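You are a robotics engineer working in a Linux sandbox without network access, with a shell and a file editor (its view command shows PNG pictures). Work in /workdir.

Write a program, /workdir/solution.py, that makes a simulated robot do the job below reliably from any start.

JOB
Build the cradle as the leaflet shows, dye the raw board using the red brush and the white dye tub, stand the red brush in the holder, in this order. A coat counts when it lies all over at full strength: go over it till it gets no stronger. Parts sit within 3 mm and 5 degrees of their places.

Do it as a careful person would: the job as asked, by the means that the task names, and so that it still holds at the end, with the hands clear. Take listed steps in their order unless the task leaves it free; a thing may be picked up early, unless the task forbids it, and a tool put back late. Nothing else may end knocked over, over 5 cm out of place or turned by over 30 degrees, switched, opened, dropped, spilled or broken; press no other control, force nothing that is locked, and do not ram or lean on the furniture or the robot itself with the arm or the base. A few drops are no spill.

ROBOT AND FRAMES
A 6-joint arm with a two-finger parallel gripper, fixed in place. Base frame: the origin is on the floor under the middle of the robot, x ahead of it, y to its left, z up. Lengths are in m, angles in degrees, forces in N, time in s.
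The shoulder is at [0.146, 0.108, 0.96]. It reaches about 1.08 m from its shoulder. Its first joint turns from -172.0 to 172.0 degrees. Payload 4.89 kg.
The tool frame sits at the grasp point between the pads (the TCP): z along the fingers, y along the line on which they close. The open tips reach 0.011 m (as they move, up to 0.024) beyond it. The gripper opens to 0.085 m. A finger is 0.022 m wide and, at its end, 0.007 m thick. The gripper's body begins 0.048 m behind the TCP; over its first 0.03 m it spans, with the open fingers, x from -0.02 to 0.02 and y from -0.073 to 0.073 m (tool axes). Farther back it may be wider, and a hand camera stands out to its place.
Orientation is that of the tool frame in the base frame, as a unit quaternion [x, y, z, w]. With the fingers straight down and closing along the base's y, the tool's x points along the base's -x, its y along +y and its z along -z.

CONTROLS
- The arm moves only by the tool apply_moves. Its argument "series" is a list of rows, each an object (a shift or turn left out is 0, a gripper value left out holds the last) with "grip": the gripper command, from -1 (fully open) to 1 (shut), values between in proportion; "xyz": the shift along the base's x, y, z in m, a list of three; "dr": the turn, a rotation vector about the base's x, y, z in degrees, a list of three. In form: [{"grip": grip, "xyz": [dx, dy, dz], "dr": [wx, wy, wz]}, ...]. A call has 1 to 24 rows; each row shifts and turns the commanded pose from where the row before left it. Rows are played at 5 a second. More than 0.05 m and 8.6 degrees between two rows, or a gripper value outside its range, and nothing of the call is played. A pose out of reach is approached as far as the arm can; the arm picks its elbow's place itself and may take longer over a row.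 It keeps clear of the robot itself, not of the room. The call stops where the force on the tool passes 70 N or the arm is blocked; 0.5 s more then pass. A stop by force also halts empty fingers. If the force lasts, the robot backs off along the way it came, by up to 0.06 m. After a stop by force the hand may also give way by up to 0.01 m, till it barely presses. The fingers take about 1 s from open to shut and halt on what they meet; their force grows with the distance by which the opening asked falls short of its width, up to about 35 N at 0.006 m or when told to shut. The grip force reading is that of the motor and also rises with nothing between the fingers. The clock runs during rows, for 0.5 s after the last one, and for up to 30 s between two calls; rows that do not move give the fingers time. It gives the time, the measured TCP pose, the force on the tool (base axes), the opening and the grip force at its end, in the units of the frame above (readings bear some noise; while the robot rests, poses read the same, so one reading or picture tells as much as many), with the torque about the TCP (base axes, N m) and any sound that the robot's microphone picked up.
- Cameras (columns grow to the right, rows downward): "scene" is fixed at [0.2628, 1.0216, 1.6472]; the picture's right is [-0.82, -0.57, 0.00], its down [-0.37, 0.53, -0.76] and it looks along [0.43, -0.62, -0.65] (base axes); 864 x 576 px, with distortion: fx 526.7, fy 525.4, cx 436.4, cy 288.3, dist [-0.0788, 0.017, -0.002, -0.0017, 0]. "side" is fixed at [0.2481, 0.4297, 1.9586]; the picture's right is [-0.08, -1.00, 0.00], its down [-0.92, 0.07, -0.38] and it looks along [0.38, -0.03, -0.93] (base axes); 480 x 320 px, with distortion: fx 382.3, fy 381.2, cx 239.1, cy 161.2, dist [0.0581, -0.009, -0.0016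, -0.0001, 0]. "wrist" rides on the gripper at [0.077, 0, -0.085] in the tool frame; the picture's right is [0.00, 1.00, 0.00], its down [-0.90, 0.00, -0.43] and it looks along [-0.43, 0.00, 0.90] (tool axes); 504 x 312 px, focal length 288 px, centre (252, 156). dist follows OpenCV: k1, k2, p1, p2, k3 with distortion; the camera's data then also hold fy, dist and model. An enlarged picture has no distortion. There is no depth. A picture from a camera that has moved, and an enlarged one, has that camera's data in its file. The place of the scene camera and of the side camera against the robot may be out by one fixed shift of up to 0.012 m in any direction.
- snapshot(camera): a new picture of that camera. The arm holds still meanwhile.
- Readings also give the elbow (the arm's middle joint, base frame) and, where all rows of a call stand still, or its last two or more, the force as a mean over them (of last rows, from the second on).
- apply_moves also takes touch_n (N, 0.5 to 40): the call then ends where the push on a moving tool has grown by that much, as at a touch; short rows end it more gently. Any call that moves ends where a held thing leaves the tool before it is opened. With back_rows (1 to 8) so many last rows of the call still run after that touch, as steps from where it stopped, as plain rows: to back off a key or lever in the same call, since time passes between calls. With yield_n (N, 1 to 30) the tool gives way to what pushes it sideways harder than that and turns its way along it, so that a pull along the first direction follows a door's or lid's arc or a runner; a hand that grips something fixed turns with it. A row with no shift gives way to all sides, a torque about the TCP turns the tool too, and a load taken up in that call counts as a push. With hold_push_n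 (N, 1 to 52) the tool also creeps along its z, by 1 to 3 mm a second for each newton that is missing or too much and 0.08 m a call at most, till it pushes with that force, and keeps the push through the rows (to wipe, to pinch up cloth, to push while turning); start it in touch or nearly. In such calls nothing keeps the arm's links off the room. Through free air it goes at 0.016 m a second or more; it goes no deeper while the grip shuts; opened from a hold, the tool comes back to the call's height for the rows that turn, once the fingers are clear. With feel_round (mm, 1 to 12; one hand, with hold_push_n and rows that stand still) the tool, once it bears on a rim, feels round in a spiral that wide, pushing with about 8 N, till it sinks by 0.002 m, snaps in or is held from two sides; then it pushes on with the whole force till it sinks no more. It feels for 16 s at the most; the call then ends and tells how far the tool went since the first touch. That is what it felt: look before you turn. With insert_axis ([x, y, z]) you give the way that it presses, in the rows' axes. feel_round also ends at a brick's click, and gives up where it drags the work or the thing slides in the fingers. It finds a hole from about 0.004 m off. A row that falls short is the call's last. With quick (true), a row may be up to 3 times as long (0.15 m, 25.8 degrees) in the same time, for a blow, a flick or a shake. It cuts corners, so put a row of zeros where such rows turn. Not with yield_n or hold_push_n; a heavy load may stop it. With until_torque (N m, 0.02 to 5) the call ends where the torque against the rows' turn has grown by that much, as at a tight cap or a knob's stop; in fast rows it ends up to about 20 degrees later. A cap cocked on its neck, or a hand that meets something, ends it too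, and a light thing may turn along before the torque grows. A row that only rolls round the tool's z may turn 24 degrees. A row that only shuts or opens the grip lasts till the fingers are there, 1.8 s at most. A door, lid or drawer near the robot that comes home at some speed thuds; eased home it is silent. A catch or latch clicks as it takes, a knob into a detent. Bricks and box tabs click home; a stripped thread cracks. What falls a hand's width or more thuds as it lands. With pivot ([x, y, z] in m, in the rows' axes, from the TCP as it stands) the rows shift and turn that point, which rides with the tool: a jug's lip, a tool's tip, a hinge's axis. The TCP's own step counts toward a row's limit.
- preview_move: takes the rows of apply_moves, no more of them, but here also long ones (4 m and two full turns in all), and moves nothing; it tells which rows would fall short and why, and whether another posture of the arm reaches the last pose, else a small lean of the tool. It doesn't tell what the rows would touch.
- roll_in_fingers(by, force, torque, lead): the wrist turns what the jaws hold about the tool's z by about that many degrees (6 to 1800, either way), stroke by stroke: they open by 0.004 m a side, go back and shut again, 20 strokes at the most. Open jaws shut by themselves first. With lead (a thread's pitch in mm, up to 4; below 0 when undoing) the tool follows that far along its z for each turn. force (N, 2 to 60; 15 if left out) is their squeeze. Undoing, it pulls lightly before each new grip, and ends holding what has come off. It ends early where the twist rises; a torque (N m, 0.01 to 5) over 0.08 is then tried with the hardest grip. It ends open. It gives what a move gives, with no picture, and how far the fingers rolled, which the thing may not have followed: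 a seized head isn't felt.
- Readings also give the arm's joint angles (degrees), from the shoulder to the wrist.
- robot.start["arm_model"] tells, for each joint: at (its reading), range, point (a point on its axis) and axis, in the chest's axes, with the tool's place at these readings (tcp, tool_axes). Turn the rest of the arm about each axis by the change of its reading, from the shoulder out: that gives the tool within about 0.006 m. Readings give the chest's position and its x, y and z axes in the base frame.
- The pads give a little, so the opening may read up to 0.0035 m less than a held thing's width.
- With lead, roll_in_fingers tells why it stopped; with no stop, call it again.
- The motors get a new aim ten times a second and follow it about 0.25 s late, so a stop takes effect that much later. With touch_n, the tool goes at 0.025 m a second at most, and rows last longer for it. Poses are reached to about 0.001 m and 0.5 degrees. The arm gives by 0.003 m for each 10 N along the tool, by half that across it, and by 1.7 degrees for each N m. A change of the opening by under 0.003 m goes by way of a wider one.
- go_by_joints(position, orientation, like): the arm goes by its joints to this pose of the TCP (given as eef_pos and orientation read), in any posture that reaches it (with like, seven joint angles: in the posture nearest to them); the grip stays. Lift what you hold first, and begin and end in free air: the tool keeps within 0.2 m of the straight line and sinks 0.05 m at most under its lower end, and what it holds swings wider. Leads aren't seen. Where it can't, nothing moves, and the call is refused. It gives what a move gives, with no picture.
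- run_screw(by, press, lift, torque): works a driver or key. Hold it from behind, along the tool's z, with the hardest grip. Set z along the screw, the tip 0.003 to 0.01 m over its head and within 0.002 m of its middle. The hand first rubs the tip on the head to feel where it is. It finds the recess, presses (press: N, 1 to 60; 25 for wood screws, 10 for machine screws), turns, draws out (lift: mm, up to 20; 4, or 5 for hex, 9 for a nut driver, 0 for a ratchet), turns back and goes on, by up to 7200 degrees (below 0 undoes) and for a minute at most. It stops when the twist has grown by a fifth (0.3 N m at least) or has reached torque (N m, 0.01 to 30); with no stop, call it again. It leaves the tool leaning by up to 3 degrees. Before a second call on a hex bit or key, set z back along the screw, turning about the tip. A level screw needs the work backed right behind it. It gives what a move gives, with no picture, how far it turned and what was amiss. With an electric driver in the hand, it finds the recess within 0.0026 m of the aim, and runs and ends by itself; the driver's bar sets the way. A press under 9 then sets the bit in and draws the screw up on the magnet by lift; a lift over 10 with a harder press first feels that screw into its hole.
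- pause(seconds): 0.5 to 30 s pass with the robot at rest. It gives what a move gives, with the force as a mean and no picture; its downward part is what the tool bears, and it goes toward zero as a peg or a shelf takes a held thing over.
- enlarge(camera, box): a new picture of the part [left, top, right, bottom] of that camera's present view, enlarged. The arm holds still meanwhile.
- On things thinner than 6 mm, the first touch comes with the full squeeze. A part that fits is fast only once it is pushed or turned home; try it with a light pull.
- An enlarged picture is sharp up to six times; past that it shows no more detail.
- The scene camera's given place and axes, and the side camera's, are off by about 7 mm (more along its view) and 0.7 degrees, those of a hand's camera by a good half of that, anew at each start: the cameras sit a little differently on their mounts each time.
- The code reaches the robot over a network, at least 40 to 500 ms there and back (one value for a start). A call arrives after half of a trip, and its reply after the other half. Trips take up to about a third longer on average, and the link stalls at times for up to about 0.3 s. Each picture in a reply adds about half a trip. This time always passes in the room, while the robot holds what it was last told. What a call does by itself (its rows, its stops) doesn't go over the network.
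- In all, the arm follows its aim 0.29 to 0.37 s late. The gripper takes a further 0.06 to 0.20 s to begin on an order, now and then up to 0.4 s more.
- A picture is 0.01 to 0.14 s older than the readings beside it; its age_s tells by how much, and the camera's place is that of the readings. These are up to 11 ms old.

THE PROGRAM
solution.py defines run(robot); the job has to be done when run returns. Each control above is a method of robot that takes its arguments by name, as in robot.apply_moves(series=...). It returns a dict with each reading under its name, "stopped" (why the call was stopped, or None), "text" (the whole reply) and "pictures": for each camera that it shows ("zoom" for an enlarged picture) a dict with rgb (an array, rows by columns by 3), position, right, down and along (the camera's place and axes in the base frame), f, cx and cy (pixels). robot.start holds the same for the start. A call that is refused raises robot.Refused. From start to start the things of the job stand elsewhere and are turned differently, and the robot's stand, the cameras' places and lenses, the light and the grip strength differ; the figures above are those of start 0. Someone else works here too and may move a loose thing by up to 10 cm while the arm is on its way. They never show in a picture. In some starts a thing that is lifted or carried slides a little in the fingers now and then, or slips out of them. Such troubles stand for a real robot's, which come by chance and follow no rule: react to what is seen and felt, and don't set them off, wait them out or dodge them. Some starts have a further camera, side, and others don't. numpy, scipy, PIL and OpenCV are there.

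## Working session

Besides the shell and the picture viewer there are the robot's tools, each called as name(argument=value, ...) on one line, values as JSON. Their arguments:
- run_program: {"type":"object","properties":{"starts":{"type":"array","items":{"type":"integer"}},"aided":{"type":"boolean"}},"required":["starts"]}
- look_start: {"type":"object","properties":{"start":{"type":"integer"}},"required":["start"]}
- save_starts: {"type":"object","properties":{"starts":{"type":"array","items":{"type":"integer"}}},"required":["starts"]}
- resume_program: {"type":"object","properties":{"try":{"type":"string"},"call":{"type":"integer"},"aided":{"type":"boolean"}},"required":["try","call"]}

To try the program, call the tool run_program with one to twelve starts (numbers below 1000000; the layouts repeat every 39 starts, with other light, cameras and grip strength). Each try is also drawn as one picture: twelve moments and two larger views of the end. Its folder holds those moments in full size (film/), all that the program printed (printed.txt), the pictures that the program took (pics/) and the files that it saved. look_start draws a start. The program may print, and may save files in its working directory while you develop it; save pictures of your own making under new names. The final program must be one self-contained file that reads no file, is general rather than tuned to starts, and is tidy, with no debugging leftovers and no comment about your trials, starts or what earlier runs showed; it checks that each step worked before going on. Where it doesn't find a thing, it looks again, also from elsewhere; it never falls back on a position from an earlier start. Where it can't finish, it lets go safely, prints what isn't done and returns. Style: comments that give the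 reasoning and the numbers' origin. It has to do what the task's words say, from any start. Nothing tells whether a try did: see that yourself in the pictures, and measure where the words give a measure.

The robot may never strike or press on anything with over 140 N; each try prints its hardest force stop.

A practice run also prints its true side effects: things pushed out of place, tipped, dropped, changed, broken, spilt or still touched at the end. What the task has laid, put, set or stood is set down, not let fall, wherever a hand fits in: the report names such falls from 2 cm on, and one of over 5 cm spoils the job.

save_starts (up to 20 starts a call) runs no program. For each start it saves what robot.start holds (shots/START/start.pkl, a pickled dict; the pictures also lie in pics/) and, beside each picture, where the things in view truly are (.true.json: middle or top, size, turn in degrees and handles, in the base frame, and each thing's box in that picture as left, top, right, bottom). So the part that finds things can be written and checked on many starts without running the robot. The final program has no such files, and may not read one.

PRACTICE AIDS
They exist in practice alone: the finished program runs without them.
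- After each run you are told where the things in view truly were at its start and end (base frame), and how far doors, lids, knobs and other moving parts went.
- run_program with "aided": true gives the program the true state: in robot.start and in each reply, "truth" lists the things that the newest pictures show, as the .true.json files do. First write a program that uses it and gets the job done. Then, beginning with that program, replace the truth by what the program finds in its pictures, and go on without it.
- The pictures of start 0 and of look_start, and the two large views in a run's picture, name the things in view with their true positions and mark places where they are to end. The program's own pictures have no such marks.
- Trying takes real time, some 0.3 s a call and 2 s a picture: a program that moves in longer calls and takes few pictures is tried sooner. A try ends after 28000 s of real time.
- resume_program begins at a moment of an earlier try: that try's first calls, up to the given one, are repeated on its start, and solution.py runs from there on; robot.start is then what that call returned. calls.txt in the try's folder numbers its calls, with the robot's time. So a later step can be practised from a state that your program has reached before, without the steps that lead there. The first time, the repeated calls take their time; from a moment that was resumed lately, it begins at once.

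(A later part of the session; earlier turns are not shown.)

```bash
cd /workdir && cat dev/src/40_plan.py
```

```text
# ---------------------------------------------------------------- planning
HOVER = 0.05  # the open hand comes in this far above a grasp: over the tallest part (36 mm)
LIFT = 0.022  # parts are carried low, so that one that slips has little way to fall
PLAY = 0.010  # the fingers come down this much wider than what they take


def about_length(shape, angle):
    """A turn of a shape about its own long axis."""
    return shape.middle @ pose(turn=(angle, 0, 0)) @ inv(shape.middle)


def lowest(solid):
    return (solid[..., 2, 3] - abs(solid[..., 2, :3]).sum(-1)).min(-1)


def highest(solid):
    return (solid[..., 2, 3] + abs(solid[..., 2, :3]).sum(-1)).max(-1)


def squared(frame):
    """The pose, turned about its origin till its most upright axis is quite upright."""
    up = frame[2, :3]
    axis = frame[:3, abs(up).argmax()] * np.sign(up[abs(up).argmax()])
    turn = Rotation.align_vectors([(0, 0, 1)], [axis])[0].as_rotvec(degrees=True)
    return pose(frame[:3, 3], turn) @ pose(-frame[:3, 3]) @ frame


def levelled(thing):
    """The thing's pose, squared about its middle."""
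    return squared(thing.frame @ thing.shape.middle) @ inv(thing.shape.middle)


def resting(shape, frame, level):
    """The pose, raised or lowered till the shape touches that level."""
    return raised(frame, level - lowest(frame @ shape.hull))


def backed(tools, distance):
    """Tool poses drawn back as steeply as they can be without a pad brushing what lies between the fingers."""
    across = tools[..., :3, 1]
    return pose(distance * unit((0, 0, 1) - across * across[..., 2:])) @ tools


def holds(shape):
    """Where a shape can be gripped: from which of its long faces, its width and height there, and where along it."""
    for face in range(4):
        places = [(shape.size[1:], np.linspace(-1, 1, 9) * shape.size[0] / 4)]
        if shape is BAR:  # between the bearers or outside them; from the side, past the nails
            places = [(shape.size[1:], np.array([-60, 60] if face % 2 else [-64, -12, -8, -4, 0, 4, 8, 12, 64]) * MM)]
        if shape is BRUSH:  # on its handle or, to get it out of a corner, on its ferrule or the bristles' root
            places = [((0.016, 0.012), np.array([25, 35, 45, 55, 68]) * MM),
                      ((0.027, 0.012), np.array([-30, -40, -50, -60]) * MM)]
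        for section, offsets in places:
            yield face, *(section[::-1] if face % 2 else section), offsets


class Grasp:
    """The tool's pose in a part's frame, the width between the pads, and what speaks against it."""

    def __init__(self, frame=None, width=0, cost=np.inf, roll=0):
        self.frame, self.width, self.cost, self.roll = frame, width, cost, roll


class Planner:
    """Chooses grasps, viewpoints and routes that the arm reaches and that touch nothing."""

    def __init__(self, arm, eye):
        self.arm, self.eye = arm, eye
        self.things = []
        self.fixtures = self.ground = self.keep_out = boxes((0, 2000, -2000, 2000, 0, 1))
        self.origin, self.bench, self.front = np.eye(4), 0.0, 0.0

    def lay_out(self, plate):
        """Takes the plate's frame (y toward the robot) for the bench's.

        The fingertips work 3 mm over bench and plate, so as obstacles these lie 10 mm too low.
        Behind the plate lie a wrapped board and a slat, and behind those all sorts of taller things.
        """
        self.origin, self.bench = plate, plate[2, 3]
        self.ground = plate @ np.concatenate([boxes((-1500, 1000, -1000, 300, -100, 0)), PLATE.solid])
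        clutter = plate @ boxes((-103, 1000, -1000, -95, 0, 32), (-1500, -103, -1000, -112, 0, 35))
        self.fixtures = np.concatenate([raised(self.ground, -0.010), clutter])
        self.keep_out = plate @ boxes((-1500, 1000, -1000, -230, 0, 150))

    def obstacles(self, *without):
        hulls = [thing.hull for thing in self.things if thing not in without]
        return np.concatenate([self.fixtures, self.keep_out] + hulls)

    def room(self, tools, moving, obstacles):
        """Clearance at each tool pose, of the boxes that ride with it and of the forearm's end."""
        tools = np.reshape(tools, (-1, 4, 4))
        joint = np.tile(boxes((-65, 65) * 3), (len(tools), 1, 1))
        joint[:, :3, 3] = self.arm.posture(tools)[1] + self.arm.shoulder
        placed = np.concatenate([tools[:, None] @ moving, joint[:, None]], axis=1)
        return gaps(placed.reshape(-1, 4, 4), obstacles).reshape(len(tools), -1).min(1)

    @staticmethod
    def detours(start, end):
        """Ways between two poses: straight, or higher up and nearer to the robot, turning early, late or evenly."""
        a, b = start[:3, 3], end[:3, 3]
        yield [start, end]
        for rise, back in itertools.product((0, 0.01, 0.02, 0.035, 0.05, 0.08, 0.12, 0.2, 0.3),
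                                            (0, 0.02, 0.04, 0.07, 0.11, 0.22)):
            z = max(a[2], b[2]) + rise
            for xa, xb in np.array([(a[0], b[0]), (a[0], a[0]), (b[0], b[0])]) - back:
                up, above, early, late = start.copy(), end.copy(), end.copy(), start.copy()
                up[:3, 3] = early[:3, 3] = xa, a[1], z
                above[:3, 3] = late[:3, 3] = xb, b[1], z
                yield from ([start, up, above, end], [start, early, above, end], [start, up, late, end],
                            [start, up, early, above, end], [start, up, late, above, end])

    def drawback(self, way, load):
        """What speaks against a way. A load is kept low, back from the bench's edge and off the tub."""
        path = apply(np.array(way), np.zeros(3) if load is None else load)
        legs = np.linalg.norm(np.diff(path, axis=0), axis=1)
        cost = legs.sum() + 3 * path[1:, 2].max()
        if load is None:
            return cost
        outward = apply(inv(self.origin), path) @ (0, 1, 0.4)  # the higher a fall, the farther it may bounce
        tub = next(thing for thing in self.things if thing.shape is TUB)
        over_tub = np.linalg.norm(np.linspace(path[:-1], path[1:], 20)[..., :2] - tub.place[:2], axis=2) < 0.065
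        near_edge = outward.max() - max(self.front - 0.04, outward[0], outward[-1])
        return cost + 50 * max(near_edge, 0) + 4 * over_tub.mean(0) @ legs

    def route(self, end, moving, obstacles, load=None):
        """Poses from here to `end` on the best way that keeps clear; `load` is a held thing's middle (tool frame)."""
        start = self.arm.tool
        a, b = start[:3, 3], end[:3, 3]
        options = [(0.02 * len(way) + self.drawback(way, load), way) for way in self.detours(start, end)]
        at_ends = self.room([start, end], moving, obstacles)
        reach = min(0.008, self.arm.spare_reach([start, end]).min() - MM)
        least, best = np.inf, None
        for cost, way in sorted(options, key=lambda option: option[0]):
            if cost >= least:
                break
            fine = np.array([t for p, q in zip(way, way[1:]) for t in self.arm.line(p, q, 0.015)])
            # Between the corners, a load that is held off its middle swings wide as the hand turns.
            cost = max(cost, 0.02 * len(way) + self.drawback([start, *fine], load))
            if cost >= least or self.arm.spare_reach(fine).min() < reach:
                continue
            # 16 mm cover the drift and a slide in the fingers; close to the ends less has to do.
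            from_ends = np.linalg.norm(fine[:, None, :3, 3] - [a, b], axis=2)
            wanted = np.minimum((at_ends - MM + 0.1 * from_ends).min(1), 0.016)
            room = self.room(fine, moving, obstacles)
            short = max((wanted - room).max(), 0)
            cost += (short / 0.010) ** 2
            if cost < least and short < 0.010 and room.min() > min(0.002, at_ends.min() - MM):
                least, best = cost, way
        if best is None:
            raise NoWay("found no clear route")
        step = ROW_SHIFT if load is None else 0.03
        # A still row at each corner lets the arm catch up with its aim.
        return [t for p, q in zip(best, best[1:]) for t in self.arm.line(p, q, step) + [q]]

    def viewpoint(self, target, distance, yaw, moving, tilt=(0, 0)):
        """A tool pose whose camera looks at `target`.

        The view is straight down (or tilted as asked) where the arm can; else it leans toward the robot.
        """
        ray = self.eye.mount[:3, :3] @ unit(np.array([0, -0.05, 1]))  # a little clear of the fingers
        upright = pose(turn=(0, np.degrees(np.arctan2(-ray[0], ray[2])), 0)) @ DOWN
        outward = unit((target - self.arm.shoulder) * (1, 1, 0))
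        options = sorted(itertools.product(range(0, 51, 5), (0, -15, 15, -30, 30, -60, 60, -90, 90), (1, 1.25, 1.6)),
                         key=lambda o: o[0] + abs(o[1]) / 2 + 60 * (o[2] - 1))
        for lean, spin, farther in options:
            tool = (pose(target, lean * np.cross((0, 0, -1), outward)) @ pose(turn=(*tilt, 0))
                    @ flat((0, 0, 0), yaw + spin) @ upright @ pose(-self.eye.mount[:3, 3] - ray * distance * farther))
            if self.arm.spare_reach(tool)[0] > 0.02 and self.room(tool, moving, self.obstacles())[0] > 0.025:
                return tool
        raise NoWay("found no place to look from")

    @functools.cache
    def grasps(self, shape, rolled=False):
        """For each of a shape's holds: the width across it, the grasps there, and their costs.

        Either the pads' middle lies on the part's axis or, for a part that lies on something, their lowest corner
        stays 3 or 7 mm over its far face, or 10 mm to pass over the plate's edge. The pads need 5 mm of its side;
        those of a rolled hand have to get past its middle, or they squeeze it out.
        """
        families = []
        for face, width, height, offsets in holds(shape):
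            tip = fingertip(width)
            toward = pose((0, 0, shape.size[2] / 2), (90 * face, 0, 0))
            shortfalls = [(short, cost) for short, cost in ((0.003, 0.5), (0.007, 2), (0.0105, 4))
                          if short < (height / 2 if rolled else height - 0.0049)]
            frames, costs = [], []
            for side, lean in itertools.product((0, 180), range(-75, 76, 5)):
                sin, cos = np.sin(np.radians(lean)), np.cos(np.radians(lean))
                turn = flat((0, 0, 0), side) @ pose(turn=(0, lean, 0)) @ DOWN
                deepest = tip * cos + 0.011 * abs(sin) - height / 2
                for above, past, cost in [(0.005 * cos, 0.005, 0)] + [(deepest + s, 0.014, c) for s, c in shortfalls]:
                    for offset in offsets:
                        frames.append(toward @ pose((offset - past * turn[0, 2], 0, above)) @ turn)
                        costs.append(cost + (abs(offset - 0.045) / 0.03 + (75 - abs(lean)) / 50 + (width > 0.015)
                                             if shape is BRUSH else abs(offset) / 0.03 + (lean / 45) ** 2))
            frames = np.array(frames)
            # A slide along the part shows only if the camera sees one of its cross edges.
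            # That matters little for the board, which has nothing to fit into.
            normals = shape.edges[:, 1:3]
            across = (abs(normals @ toward[:3, 1]).max(1) < 0.5) & ((normals @ toward[:3, 2]).max(1) > 0.5)
            seen = np.array([apply(camera, shape.edges[across, 0]) for camera in inv(frames @ self.eye.mount)])
            down, far = seen[..., 1] / seen[..., 2], seen[..., 2]
            in_view = ((down > -0.46) & (down < 0.3) & (far < (0.25 if shape is BRUSH else 0.16))).any(1)
            hand = hand_boxes(width + PLAY)
            clear = gaps((frames[:, None] @ hand).reshape(-1, 4, 4), shape.hull).reshape(len(frames), -1).min(1)
            keep = clear > (0.003 if shape is not BRUSH else -0.001)
            families.append((width, frames[keep], (np.array(costs) + 4 * ~in_view * (shape is not BOARD))[keep]))
        return families

    def strain(self, tools, opening, obstacles, steep=0.45):
        """Cost of working at these poses: it grows as clearance or reach run short."""
        hand = hand_boxes(opening)
        reach = np.minimum(self.arm.spare_reach(tools), self.arm.spare_reach(backed(tools, HOVER)))
        cost = np.full(len(tools), np.inf)
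        usable = (lowest(tools[:, None] @ hand) > self.bench + 0.0015) & (reach > 0.003) & (tools[:, 2, 2] < -steep)
        if usable.any():
            usable[usable] = self.room(tools[usable], hand, self.ground[1:]) > 0.0015
        if usable.any():
            room = np.min([self.room(backed(tools[usable], up), hand, obstacles) for up in (0, HOVER)], axis=0)
            cost[usable] = np.where(room > MM, np.maximum(0.010 - room, 0) / 0.003, np.inf)
        return cost + np.maximum(0.02 - reach, 0) / 0.006

    def ways_to_take(self, part, frame, rolled=True):
        """The grasps that are possible with the part at that pose, cheapest first.

        Where the knuckles need room, as beside the leaflet, the hand may come down rolled about the
        part's length; the part turns flush with the pads as they shut, the brush's round handle most easily.
        """
        found, step = [], 15 if part.shape is BRUSH else 5
        for rolls in ((0, -1, 1), (-2, 2, -3, 3)) if rolled else ((0,),):
            for roll, width, frames, costs in ((k, *way) for k in rolls for way in self.grasps(part.shape, k != 0)):
                tools = frame @ about_length(part.shape, step * roll) @ frames
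                total = costs + abs(roll) / 0.6 + self.strain(tools, width + PLAY, self.obstacles(part))
                # Pads that shut from above and below would lever a leaning part, and with it what it leans on.
                total += 5 * tools[:, 2, 1] ** 2
                found += [Grasp(frames[i], width, total[i], step * roll) for i in np.nonzero(np.isfinite(total))[0]]
            if found:
                break
        return sorted(found, key=lambda grasp: grasp.cost)

    def best_for(self, part, grasps, goals):
        """The cheapest of the grasps once holding the part at each of the goals is counted in."""
        best = Grasp()
        for width in {grasp.width for grasp in grasps}:
            group = [grasp for grasp in grasps if grasp.width == width]
            frames = np.array([grasp.frame for grasp in group])
            total = np.array([grasp.cost for grasp in group]) + np.mean(
                [self.strain(goal @ frames, width + PLAY, self.obstacles(part)) for goal in goals], axis=0)
            total += np.linalg.norm(turn_of(goals[0] @ inv(part.frame))) / 360  # the less turning the better
            if total.min() < best.cost:
                chosen = group[np.argmin(total)]
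                best = Grasp(chosen.frame, width, total.min(), chosen.roll)
        return best

    def from_edge(self, solid):
        return self.front - apply(inv(self.origin) @ solid, CORNERS)[..., 1].max()

    def spots(self, part, rests, toward):
        """Free places on the bench for a part, in any of those postures, the nearest on the way first."""
        shape, obstacles = part.shape, self.obstacles(part)[1:]
        grid = [(u, v, 0) for u in np.arange(-0.5, 0.45, 0.03) for v in np.arange(-0.03, self.front, 0.03)]
        places = apply(self.origin, grid)
        way = np.linalg.norm(places - part.place, axis=1) + 0.5 * np.linalg.norm(places - toward, axis=1)
        for place in places[np.argsort(way)]:
            for yaw, rest in itertools.product(range(0, 360, 45), rests):
                spot = resting(shape, flat(place, yaw_of(self.origin) + yaw) @ rest @ inv(shape.middle), self.bench)
                if self.from_edge(spot @ shape.hull) > 0.015 and gaps(spot @ shape.hull, obstacles).min() > 0.02:
                    yield spot

    def by_way_of(self, part, grasps, goals):
        """A grasp and a place to set the part down, from which a second grasp takes it to one of the goals.

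        A part that lies on the wrong face has to stand on its end in between: the hand can turn it
        by a quarter about the line between the pads, but not about its length. The brush is laid down.
        """
        rests = [np.eye(4)] if part.frame[2, 2] > 0.7 else [pose(turn=(0, 90, 0)), pose(turn=(0, -90, 0))]
        if part.shape is BRUSH:
            rests = [pose(turn=(roll, 0, 0)) for roll in range(0, 360, 90)]
            rests = [rest for rest in rests if any((rest @ grasp.frame)[2, 2] < -0.45 for grasp in grasps)]
        best, best_spot, tried = Grasp(), None, 0
        for spot in itertools.islice(self.spots(part, rests, goals[0][:3, 3]), 400):
            first = self.best_for(part, grasps, [spot])
            if first.cost + 1 < best.cost:
                onward = self.ways_to_take(part, spot, rolled=False)
                first.cost += min(self.best_for(part, onward, [goal]).cost for goal in goals)
                tried += 1
                if first.cost < best.cost:
                    best, best_spot = first, spot
            if best.cost < grasps[0].cost + 3 + tried / 4:  # the longer the search, the less choosy
                break
        return best, best_spot

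    def way_to_slide(self, part):
        """What to slide, with the shut fingers at which pose and by what shift, so that the part can be gripped."""
        beside = [thing for thing in self.things if thing.shape in (BEARER, BAR, BOARD) and thing is not part
                  and lowest(thing.hull) < self.bench + 0.004 and gaps(thing.hull, part.hull).min() < 0.02]
        for length, mover, heading in itertools.product((0.02, 0.04, 0.08, 0.13), [part] + beside, range(0, 360, 45)):
            start, obstacles = mover.frame, self.obstacles(mover)
            shift = pose(apply(flat((0, 0, 0), yaw_of(start) + heading), (length, 0, 0)))
            room = [gaps(pose(s * shift[:3, 3]) @ mover.hull, np.concatenate([obstacles[2:], self.ground[1:]])).min()
                    for s in np.linspace(0, 1, 8)]
            overhangs = self.from_edge(shift @ mover.hull) < min(self.from_edge(mover.hull), 0.005)
            if min(room) < min(room[0], 0) - MM or overhangs:
                continue
            mover.frame = shift @ start
            still_leans = mover is part and room[-1] < 0.002
            helps = self.ways_to_take(part, part.frame if still_leans else levelled(part), rolled=False)
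            mover.frame = start
            for roll in (0, 15, -15) if helps else ():
                _, frames, costs = zip(*self.grasps(mover.shape))
                ridge = pose((0, 0, highest(mover.hull) - mover.centre[2])) @ levelled(mover) @ mover.shape.middle
                tools = ridge @ pose(turn=(roll, 0, 0)) @ inv(ridge) @ levelled(mover) @ np.concatenate(frames)
                tools[:, 2, 3] += highest(mover.hull) - lowest(tools[:, None] @ hand_boxes(0))
                costs = np.concatenate(costs) + sum(self.strain(at, 0, obstacles) for at in (tools, shift @ tools))
                if np.isfinite(costs.min()):
                    return mover, tools[costs.argmin()], shift
        raise NoWay(f"found no way to get at the {part.shape.name}")
```

```bash
cd /workdir && cat dev/src/50_scout.py
```

```text
# ---------------------------------------------------------------- keeping track of the things
PARTS = (BEARER, BAR, BOARD)
BENCH_WHITE = (-190, 190), (-1, 0.08), (-0.45, 1)
HALF_TURN = flat((0, 0, 0), 180)
CERTAIN = 1.2  # a search scores edges and tint, each up to 1
# Yaws and tilts of three views of one place; the second set sees what lies behind something.
ROUND = (-45, (28, 0)), (0, (0, -15)), (45, (-28, 0))
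BEYOND = (150, (20, 0)), (150, (0, 15)), (150, (-20, 0))
# Rows of survey poses (x, z and the y's), high over everything on the bench; the second is a second look.
SWEEPS = ((0.55, 1.25, (-0.2, 0.15, 0.5)), (0.62, 1.22, (0.55, 0.27, -0.03, -0.33)))


class Scout:
    """Moves the hand about and knows where the things are."""

    def __init__(self, robot):
        self.arm = Arm(robot)
        self.eye = Eye(robot, self.arm)
        self.plan = Planner(self.arm, self.eye)
        self.things = self.plan.things
        self.held = self.grasp = None  # the thing in the fingers, and the tool's pose in its frame

    def all_of(self, *shapes):
        return [thing for thing in self.things if thing.shape in shapes]

    def others(self, thing):
        """The boxes of all other things whose places are known."""
        hulls = [other.hull for other in self.things if other is not thing and not other.unsure]
        return np.concatenate([self.plan.fixtures] + hulls)

    def top_of(self, part):
        """The uppermost of the parts that are stacked on this one, or else itself."""
        above = [other for other in self.all_of(*PARTS) if other is not self.held and not other.unsure
                 and other.centre[2] > part.centre[2] + 0.005 and gaps(part.hull, other.hull).min() < 0.002]
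        return self.top_of(above[0]) if above else part

    def moving(self):
        hand = hand_boxes(self.arm.opening)
        return np.concatenate([hand, inv(self.grasp) @ self.held.shape.hull]) if self.held else hand

    def travel(self, end):
        load = (inv(self.grasp) @ self.held.shape.middle)[:3, 3] if self.held else None
        self.arm.follow(self.plan.route(end, self.moving(), self.plan.obstacles(self.held), load))

    def missing(self, thing, frame, views):
        """Whether the views have that pose in plain sight and do not show the thing's tint there."""
        core, likeness = apply(frame, thing.shape.core), []
        for view in views:
            camera = view.camera[:3, 3]
            steep = unit(camera - core)[:, 2] > 0.75  # at a slant the tub's wall hides the dye
            plain = steep & ~blocked(camera, core, self.others(thing))
            like = self.eye.tinted(thing.shape.tint, [view], core)
            likeness += list(like[plain & np.isfinite(like)])
        return len(likeness) > 0.5 * len(core) and np.mean(likeness) < 0.25

    def look(self):
        """Takes a picture, and notes any loose thing that is not where it should be in it."""
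        view = self.eye.look()
        if self.held:
            self.held.frame = self.arm.tool @ inv(self.grasp)
        for thing in self.all_of(TUB, BRUSH, *PARTS):
            if thing is not self.held and thing is self.top_of(thing) and self.missing(thing, thing.frame, [view]):
                thing.unsure = True
        return view

    def look_at(self, target, distance, yaw, tilt=(0, 0)):
        self.travel(self.plan.viewpoint(np.asarray(target), distance, yaw, self.moving(), tilt))
        return self.look()

    def look_round(self, target, distance, sides=ROUND):
        """Three views from different sides, which together give heights and tilts."""
        return [self.look_at(target, distance, yaw, tilt) for yaw, tilt in sides]

    def sweep(self, x, z, places):
        views = []
        for y in places:
            end = pose((x, y, z), (0, -15, 0)) @ DOWN
            self.travel(end) if self.things else self.arm.follow(self.arm.line(self.arm.tool, end) + [end])
            views.append(self.look())
        return views

    def possible(self, shape, frame, covers):
        """Whether a thing can lie at that pose: on something and in nothing, but for the error of measuring."""
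        large = covers[np.linalg.norm(covers[:, :3, :3], axis=1).max(1) > 0.01]  # dowels do go into a bearer
        return (gaps(frame @ shape.solid[:1], large).min() > -0.006
                and gaps(frame @ shape.solid, self.strip(height=-100)[None]).min() > -0.008
                and gaps(frame @ shape.hull, np.concatenate([covers, self.plan.ground])).min() < 0.008)

    def search(self, shape, views, region, rests, give, covers):
        """Looks for a shape in a region (a box), in any yaw and in postures near those given.

        Gives a score and the best pose, or 0 and None.
        Where `give` allows no change of height, the shape stands on the bench.
        """
        eye, found = self.eye, [(0, None)]
        for rest in rests:
            anchor = apply(rest, shape.core.mean(0))
            seeds = apply(region, eye.random.uniform(-1, 1, (60000, 3)))
            if not give[2]:
                seeds[:, 2] = self.plan.bench + anchor[2]
            seeds = seeds[eye.tinted(shape.tint, views, seeds) > 0.4]
            seeds = seeds[~inside(seeds, swollen(covers, 0.002))]
            if not len(seeds):
                continue
            count = 10000
            lean = eye.random.standard_t(2, (count, 3)).clip(-8, 8) * give[3:] * (1.5, 1.5, 0)
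            frames = (flat(seeds[eye.random.integers(len(seeds), size=count)], eye.random.uniform(0, 360, count))
                      @ pose(turn=lean) @ pose(-anchor) @ rest)
            for frame in eye.climb(shape, views, frames, give)[:6]:
                for reach in (6, 3):
                    frame, borne = eye.fit(shape, frame, views, give, covers, reach)
                frame, extra = self.orient(shape, frame, views, covers)
                match = eye.match(shape, views, frame)
                if borne > shape.enough and match > 0.25 and (shape is PLATE or self.possible(shape, frame, covers)):
                    found.append((borne + match + extra, frame))
        return max(found, key=lambda item: item[0])

    def orient(self, shape, frame, views, covers):
        """Turns a nail bar so that its row of four nails is where the model has it; says how plainly they show."""
        if shape is not BAR:
            return frame, 0
        shown = [self.eye.nails_shown(frame @ turn, views, covers) for turn in (np.eye(4), HALF_TURN)]
        return frame @ HALF_TURN if shown[1] > shown[0] else frame, 2 * max(shown)

    def strip(self, back=90, height=1):
        """The part of the bench that is worked on, from its front edge to so many mm behind the plate's middle."""
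        return self.plan.origin @ boxes((-750, 650, -back, self.plan.front / MM, 0, height))[0]

    def lay_out(self, plate, views):
        """Goes by the plate from here on, and finds how far the bench's white top reaches in front of it."""
        self.plan.lay_out(plate.frame)
        depths = np.arange(0.1, 0.4, 0.005)
        lines = apply(plate.frame, [(u, v, 0) for v in depths for u in np.arange(-0.5, 0.5, 0.01)])
        white = np.nan_to_num(self.eye.tinted(BENCH_WHITE, views, lines)).reshape(len(depths), -1).mean(1)
        self.plan.front = depths[white > 0.6 * white.max()].max()

    def discover(self, shape, views, region, rest, give):
        """Finds one more thing of that shape, with a second sweep from elsewhere if need be."""
        for again in (False, True):
            if again:
                views += self.sweep(*SWEEPS[1])
            _, frame = self.search(shape, views, region, [rest], give, self.others(None))
            if frame is not None and (shape is not TUB or self.is_white(frame, views)):
                self.things.append(Thing(shape, frame))
                return self.things[-1]
        raise Trouble(f"did not find the {shape.name}")

    def is_white(self, tub, views):
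        """Whether a vessel's rim is about as light as the bench, unlike that of the dark pot."""
        rim = apply(tub, circle(0.042, 0.056, 24))
        lightness = np.concatenate([sample(view.colour, view.project(rim))[:, 2] for view in views])
        return np.nanmedian(lightness) - self.eye.white[2] > -0.7

    def survey(self):
        """Finds everything, and on the way the camera's true place on the hand."""
        views = self.sweep(*SWEEPS[0])
        self.eye.balance(views)
        plate = self.discover(PLATE, views, boxes((400, 1100, -500, 900, 720, 900))[0], np.eye(4), FLOATING)
        if plate.frame[0, 1] > 0:
            plate.frame = plate.frame @ HALF_TURN
        self.eye.balance_on(plate.frame, views)
        self.lay_out(plate, views)
        # What stands tall has to be known before the hand comes lower.
        self.discover(LEAFLET, views, self.strip(), PROPPED, SLIDING)
        holder = self.discover(HOLDER, views, self.strip(), np.eye(4), SLIDING)
        brush = Thing(BRUSH, holder.frame @ IN_HOLDER)
        self.things.append(brush)
        # Seen from opposite sides and at a slant, the plate shows every error in the camera's given place.
        close = [self.look_at(plate.place, 0.32, yaw, tilt) for yaw, tilt in (
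            (90, (25, 0)), (90, (0, 0)), (0, (0, -20)), (-90, (0, 0)), (-90, (-25, 0)))]
        # The bench's height is not yet known well enough to tell what it hides.
        before, covers = self.plan.bench, np.concatenate([thing.hull for thing in self.all_of(LEAFLET, HOLDER)])
        for reach in (10, 10, 3):
            plate.frame, borne = self.eye.fit(PLATE, plate.frame, views + close, FLOATING, covers, reach,
                                              calibrate=True)
        if borne < 0.65:  # with only two of the plate's sides matched it comes to 0.55
            raise Trouble("could not calibrate the camera on the plate")
        self.lay_out(plate, views)
        for thing in self.all_of(LEAFLET, HOLDER):
            thing.frame = raised(thing.frame, self.plan.bench - before)
            thing.frame = self.eye.fit(thing.shape, thing.frame, views + close, SLIDING, self.others(thing), 6)[0]
        brush.frame, brush.unsure = holder.frame @ IN_HOLDER, False
        for shape in (TUB, BOARD, BEARER, BEARER, BAR, BAR):
            self.discover(shape, views, self.strip(), np.eye(4), SLIDING)

    def sighted(self, thing, views, give):
        """The pose at which the views show a thing near its last place, or None."""
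        shape, covers = thing.shape, self.others(thing)
        frame, borne = self.eye.track(shape, thing.frame, views, give, covers, 6, roam=give, slide=0.1)
        # A plain fit stands even if it collides with where a neighbour is thought to be.
        fits = borne > 0.8 or (borne > shape.enough and self.possible(shape, frame, covers))
        return frame if fits and not self.missing(thing, frame, views) else None

    def confirm(self, thing, views, give):
        """Gives a thing's pose in the views; where they do not show it, it has to be searched for."""
        core = apply(thing.frame, thing.shape.core)
        if np.isfinite(self.eye.tinted(thing.shape.tint, views, core)).mean() < 0.2:
            return thing.frame  # too little of it is in the pictures to tell
        frame = self.sighted(thing, views, give)
        thing.unsure = frame is None
        if thing.unsure:
            raise Trouble(f"the {thing.shape.name} is not where it was")
        return frame

    def locate(self, thing, views, give=SLIDING):
        thing.frame = self.confirm(thing, views, give)

    def hunt(self, thing, views, region):
        """Searches a region for a loose thing, lying in any way that it can."""
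        shape, covers = thing.shape, self.others(thing)
        if shape not in (BRUSH, *PARTS):
            return self.search(shape, views, region, [np.eye(4)], SLIDING, covers)
        rests = [about_length(shape, 90 * k) for k in range({BOARD: 1, BRUSH: 2}.get(shape, 4))]
        score, frame = self.search(shape, views, region, rests + [ON_TIP] * (shape is BRUSH), TUMBLING, covers)
        if frame is None:
            return 0, None
        if shape is BEARER:
            frame = self.which_face(frame, views, covers)
        # What seems to lie a little in the bench lies on it, and what lies nearly flat on it lies quite flat.
        frame = raised(frame, np.clip(self.plan.bench - lowest(frame @ shape.hull), 0, 0.004))
        level = resting(shape, squared(frame), self.plan.bench)
        if abs(apply(level @ shape.hull, CORNERS) - apply(frame @ shape.hull, CORNERS)).max() < 0.003:
            frame = self.eye.fit(shape, level, views, SLIDING, covers, 2)[0]
        return score, frame

    def which_face(self, frame, views, covers):
        """A bearer is nearly square: of the ways it can lie along a line, takes that with most edges borne out."""
        upright, ways = np.degrees(np.arctan2(-frame[2, 1], frame[2, 2])), []
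        for roll in (0, *(upright + np.arange(0, 360, 90))):
            turned = frame @ about_length(BEARER, roll)
            for reach in (6, 3):
                turned = self.eye.fit(BEARER, turned, views, TUMBLING, covers, reach)[0]
            # An edge that does not show counts against it, and those of the notches count four times.
            whole, notches = ((self.eye.borne_out(shape, turned, views, covers) - 0.6).sum()
                              for shape in (BEARER, NOTCHES))
            ways.append((whole + 3 * notches, turned))
        return max(ways, key=lambda way: way[0])[1]

    def find_again(self, thing):
        """Searches for a thing that was moved or has fallen: first around its last place, then everywhere."""
        centre, found = np.append(thing.centre[:2], self.plan.bench + 0.03), [(0, None)]
        x, y, _ = apply(inv(self.plan.origin), centre) / MM
        near = self.plan.origin @ boxes((x - 200, x + 200, max(y - 200, -220), y + 200, 0, 160))[0]

        def examined(score, frame):  # what was seen from afar is only a hint
            if frame is None:
                return 0, None
            views = self.look_round(apply(frame, thing.shape.middle[:3, 3]), 0.28)
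            return self.hunt(thing, views, swollen(frame @ thing.shape.hull, 0.03)[0])

        def nearby(sides):
            views = self.look_round(centre, 0.32, sides)
            score, frame = self.hunt(thing, views, near)
            if frame is None:  # the search by colour misses what is half hidden
                frame = self.sighted(thing, views, LEANING if thing.shape is BRUSH else SLIDING)
                return (0, None) if frame is None else (CERTAIN, frame)
            return (score, frame) if np.linalg.norm(frame[:2, 3] - centre[:2]) < 0.1 else examined(score, frame)

        def everywhere(sweep):
            return examined(*self.hunt(thing, self.sweep(*sweep), self.strip(back=220, height=150)))

        for way, poses in ((nearby, ROUND), (nearby, BEYOND), (everywhere, SWEEPS[0]), (everywhere, SWEEPS[1])):
            with contextlib.suppress(NoWay):
                found.append(way(poses))
            score, frame = max(found, key=lambda item: item[0])
            if score > CERTAIN:
                break
        if frame is None:
            raise Trouble(f"did not find the {thing.shape.name} again")
        thing.frame, thing.unsure = frame, False
```

```bash
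cd /workdir && cat dev/src/60_hand.py
```

```text
# ---------------------------------------------------------------- taking and setting down
GIVE_ACROSS = 0.00015  # m per N: how the arm gives sideways, by its data sheet
# How a held thing may have moved, about the TCP: across, between the pads, down; and the turns about these.
IN_FINGERS = np.array([0.001, 0.0015, 0.003, 0.4, 1.5, 0.4])
ALONG_PADS = (1, 0, 1, 0, 1, 0)  # only in these ways can it go far
SEATED = 0.0028  # a part that is not in rests at least 5 mm high, the depth of the shallowest notch
LIGHT_PUSH = 3.5  # N: a harder push would turn a part in the fingers
# Corners (mm) of the path on which a part is felt into its place: along it, across it, then in rows.
FEELING = ((4.5, 0), (-4.5, 0), (0, 0), (0, 3.5), (0, -3.5), (3, -3), (3, 3), (1.5, 3), (1.5, -3),
           (-1.5, -3), (-1.5, 3), (-3, 3), (-3, -3))


class Handler(Scout):
    """Takes things up, carries them and sets them down."""

    def headroom(self, part, frame):
        """How high a part must be over that pose to be free of whatever it sits in or on."""
        for height in (LIFT, 0.035, 0.05, 0.07, 0.1):
            if gaps(raised(frame, height) @ part.shape.hull, self.plan.obstacles(part)).min() > 0.006:
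                break
        return height

    def spread(self, part, tool, width):
        """Opens the fingers as wide as there is room for at that pose."""
        for opening in (width + 4 * PLAY, width + 2 * PLAY, width + PLAY):
            hand = hand_boxes(min(opening, WIDE_OPEN))
            if self.plan.room([tool, backed(tool, HOVER)], hand, self.plan.obstacles(part)).min() > 0.008:
                break
        self.arm.grip(opening)

    @staticmethod
    def hover(part, tool):
        """The pose over a grasp at which the fingertips are clear of the part."""
        return backed(tool, max(HOVER, highest(part.hull) - tool[2, 3] + 0.036))

    def take(self, part, grasp):
        """Looks closely at the part, grips it and lifts it."""
        arm, shape, planned = self.arm, part.shape, part.frame
        held_as = about_length(shape, grasp.roll) @ grasp.frame
        self.spread(part, planned @ held_as, grasp.width)
        views = [self.look_at(part.centre, 0.27, yaw_of(planned @ held_as @ DOWN))]
        self.locate(part, views)
        self.travel(self.hover(part, part.frame @ held_as))
        views.append(self.look())
        self.locate(part, views[1:], 0.2 * SLIDING)  # someone may have moved it while the arm was on its way
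        part.frame = self.eye.fit(shape, part.frame, views, SLIDING, self.others(part))[0]
        part.frame = self.orient(shape, part.frame, views, self.others(part))[0]
        if abs(apply(part.frame @ shape.hull, CORNERS) - apply(planned @ shape.hull, CORNERS)).max() > 0.006:
            raise Trouble(f"the {shape.name} lies otherwise than was planned for")
        tool = part.frame @ held_as
        part.unsure = True  # until it is in the fingers
        arm.settle(self.hover(part, tool), 0.0015)
        if arm.creep(tool, 0.017, touch=6):
            raise Trouble(f"the fingers met something on the way down to the {shape.name}")
        arm.settle(tool, MM)
        gripped = arm.tool
        arm.grip(0)
        if abs(arm.opening - grasp.width) > 0.005:
            raise Trouble(f"the fingers missed the {shape.name}")
        # The pads square and centre the part; along it and in height it stays as the tool found it.
        off = apply(inv(tool), gripped[:3, 3]) * (1, 0, 1)
        self.held, self.grasp = part, grasp.frame @ pose(off)
        arm.holding, part.unsure = arm.opening, False
        if arm.creep(raised(gripped, self.headroom(part, part.frame)), 0.015, touch=20):
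            raise Trouble(f"the {shape.name} caught on something as it was lifted")
        self.measure_hold()

    def measure_hold(self):
        """Takes a picture and corrects how the held thing sits in the fingers."""
        part, views, tool = self.held, [self.look()], self.arm.tool
        pivot, covers = flat(tool[:3, 3], yaw_of(tool @ flat((0, 0, 0), 90)) - 90), self.others(part)
        frame, borne = self.eye.track(part.shape, part.frame, views, IN_FINGERS, covers, 10,
                                      roam=IN_FINGERS * ALONG_PADS, slide=0.012, pivot=pivot)
        if borne < 0.35:
            raise Trouble(f"could not make out how the {part.shape.name} sits in the fingers")
        part.frame, self.grasp = frame, inv(frame) @ tool
        return views[0]

    def press_home(self, goal):
        """Lowers the held thing in short steps till it bears; returns how high over the goal it came to rest."""
        arm, tool = self.arm, goal @ self.grasp
        free = arm.force
        for _ in range(50):
            push, left = arm.force - free, arm.tool[2, 3] - tool[2, 3]
            if push[2] > (3 if left < SEATED else 5) or left < -0.012:
                break
            # Where a dowel or a notch pushes it aside, that is the way in: go along with it.
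            guided = (abs(push[:2]) > 1.5) & (self.held.shape is not BOARD)
            tool[:2, 3] = np.where(guided, arm.tool[:2, 3] + push[:2] * GIVE_ACROSS, tool[:2, 3])
            arm.straight(raised(tool, left - np.clip(left / 2, 0.0015, 0.003 if push[2] < 1.5 else 0.0015)))
        return arm.tool[2, 3] - tool[2, 3]

    def feel_about(self, goal):
        """Slides the held thing about under a light push, a millimetre at a time; returns whether it dropped in."""
        arm, start = self.arm, self.arm.tool
        for corner in FEELING:
            target = start[:3, 3] + goal[:3, :3] @ (*corner, 0) * MM
            for _ in range(10):
                way = (target - arm.tool[:3, 3]) * (1, 1, 0)
                if np.linalg.norm(way) < 0.0007 or arm.force @ unit(way) < -6:  # there, or against a wall
                    break
                step = unit(way) * min(np.linalg.norm(way), 0.0012)
                arm.play([{"xyz": step.tolist()}, {}], hold_push_n=LIGHT_PUSH, insert_axis=[0, 0, -1])
                if arm.tool[2, 3] < start[2, 3] - 0.002:
                    return True
        return False

    def seat(self, goal):
        """Lowers the held thing into its place, by feel if it lands on a rim; returns whether it is in."""
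        arm, home = self.arm, (goal @ self.grasp)[2, 3]
        # Held by its far end, the brush's length is known less well; and any depth in the holder will do.
        allowed = 0.015 if self.held.shape is BRUSH else SEATED
        if self.press_home(goal) < allowed:
            return True
        for _ in range(2):  # a bar drops twice: over the bearers, and into their notches
            if not self.feel_about(goal):
                break
            for _ in range(6):
                before = arm.tool[2, 3]
                arm.play([{}] * 5, hold_push_n=LIGHT_PUSH, insert_axis=[0, 0, -1], yield_n=2)
                if arm.tool[2, 3] > before - MM / 2:
                    break
            if arm.tool[2, 3] < home + allowed:
                return True
        return False

    def attainable(self, goal):
        """The goal; tipped a little if the part has turned in the fingers so that the hand has no room there."""
        part = self.held
        for tip in (0, 2, -2, 4, -4, 6, -6):
            aim = goal @ part.shape.middle @ pose(turn=tip * self.grasp[:3, 1]) @ inv(part.shape.middle)
            aim = resting(part.shape, aim, lowest(goal @ part.shape.hull))
            tool = raised(aim @ self.grasp, 0.003)  # it may drop that last bit if the fingertips land first
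            if np.isfinite(self.plan.strain(tool[None], self.arm.opening, self.plan.obstacles(part))[0]):
                return aim
        raise Trouble(f"the {part.shape.name} has slid too far in the fingers")

    def put(self, goal):
        """Carries the held thing to the goal, sets it down and lets go."""
        arm, part = self.arm, self.held
        height = self.headroom(part, goal)
        self.travel(raised(goal @ self.grasp, height))
        for _ in range(2):
            self.measure_hold()
            aim = self.attainable(goal)
            arm.settle(raised(aim @ self.grasp, height - 0.004))
            if self.seat(aim):
                return self.let_go()
            arm.creep(raised(arm.tool, goal[2, 3] + height - (arm.tool @ inv(self.grasp))[2, 3]), 0.015, touch=20)
        raise Trouble(f"the {part.shape.name} would not go into its place")

    def let_go(self):
        arm, part, tool = self.arm, self.held, self.arm.tool
        part.frame, self.held = tool @ inv(self.grasp), None
        self.spread(part, tool, arm.opening)
        if arm.creep(self.hover(part, tool), 0.025, touch=6):
            part.unsure = True
            raise Trouble(f"the fingers caught on the {part.shape.name}")

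    def deliver(self, goal):
        """Puts the held thing at the goal and looks how it has come to rest."""
        part = self.held
        self.put(goal)
        part.frame = resting(part.shape, squared(part.frame), lowest(goal @ part.shape.hull))
        if part.shape is BRUSH:  # it may lean, which one view does not tell from a change of height
            self.locate(part, self.look_round(part.centre, 0.25), LEANING)
        else:
            self.locate(part, [self.look_at(part.centre, 0.27, yaw_of(self.arm.tool @ DOWN))])

    def set_aside(self):
        """Sets the held part down on the nearest free place, on a face that the present hold allows."""
        part, hand = self.held, hand_boxes(self.arm.opening + PLAY)
        part.frame = self.arm.tool @ inv(self.grasp)
        rests = [about_length(part.shape, 90 * k) @ inv(part.shape.middle) for k in range(4)]
        rests = [pose(turn=turn_of(rest)) for rest in rests if (rest @ self.grasp)[2, 2] < -0.2]
        for spot in self.plan.spots(part, rests or [pose(turn=turn_of(squared(part.frame)))], part.place):
            tool = spot @ self.grasp
            tool = raised(tool, np.clip(self.plan.bench + 0.002 - lowest(tool @ hand), 0, 0.015))
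            if self.plan.strain(tool[None], self.arm.opening + PLAY, self.plan.obstacles(part), steep=0.2)[0] < 3:
                self.travel(raised(tool, LIFT))
                self.press_home(tool @ inv(self.grasp))
                part.unsure = True
                return self.let_go()
        raise Trouble(f"found no place to set the {part.shape.name} down")

    def give_up_hold(self):
        """As a last resort lowers the held thing where it is, as far as the hand has room, and lets go."""
        tools = pose(np.outer(np.arange(0, 0.3, 0.005), (0, 0, -1))) @ self.arm.tool
        room = self.plan.room(tools, hand_boxes(self.arm.opening + PLAY), self.plan.obstacles(self.held))
        clear = np.cumprod((room > 0.012) & (self.arm.spare_reach(tools) > 0)).sum()
        self.arm.straight(tools[max(clear - 1, 0)], touch_n=3)
        self.let_go()

    def make_room(self, part):
        """Frees a part that the fingers cannot get around: presses on it, or on its neighbour, and slides that away."""
        arm, part.unsure = self.arm, True
        mover, tool, shift = self.plan.way_to_slide(part)
        arm.grip(0)
        self.travel(raised(tool, 0.02))
        mover.unsure = True
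        if arm.creep(raised(tool, -0.022), 0.014, touch=3):  # a bar's ends lie 18 mm under its nails' points
            path = [arm.tool] * 5 + arm.line(arm.tool, shift @ arm.tool, 0.005)  # the push builds up first
            arm.follow(path, hold_push_n=8, insert_axis=[0, 0, -1])
            mover.frame = shift @ mover.frame
        raise Trouble(f"the fingers had no room around the {part.shape.name}")

    def bring(self, parts, goals):
        """Moves one of the parts to one of the goals or, where no one grasp does that, a stage toward it."""
        ways = {part: self.plan.ways_to_take(part, part.frame) for part in parts}
        grasp, part, goal = min(((self.plan.best_for(part, ways[part], [goal]), part, goal)
                                 for part in parts for goal in goals), key=lambda option: option[0].cost)
        if grasp.cost > 7:
            for other in filter(ways.get, parts):
                staged, spot = self.plan.by_way_of(other, ways[other], goals)
                if staged.cost + 1 < grasp.cost:
                    grasp, part, goal = staged, other, spot
        if grasp.frame is None:
            return self.make_room(part)
        self.take(part, grasp)
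        self.deliver(goal)
```

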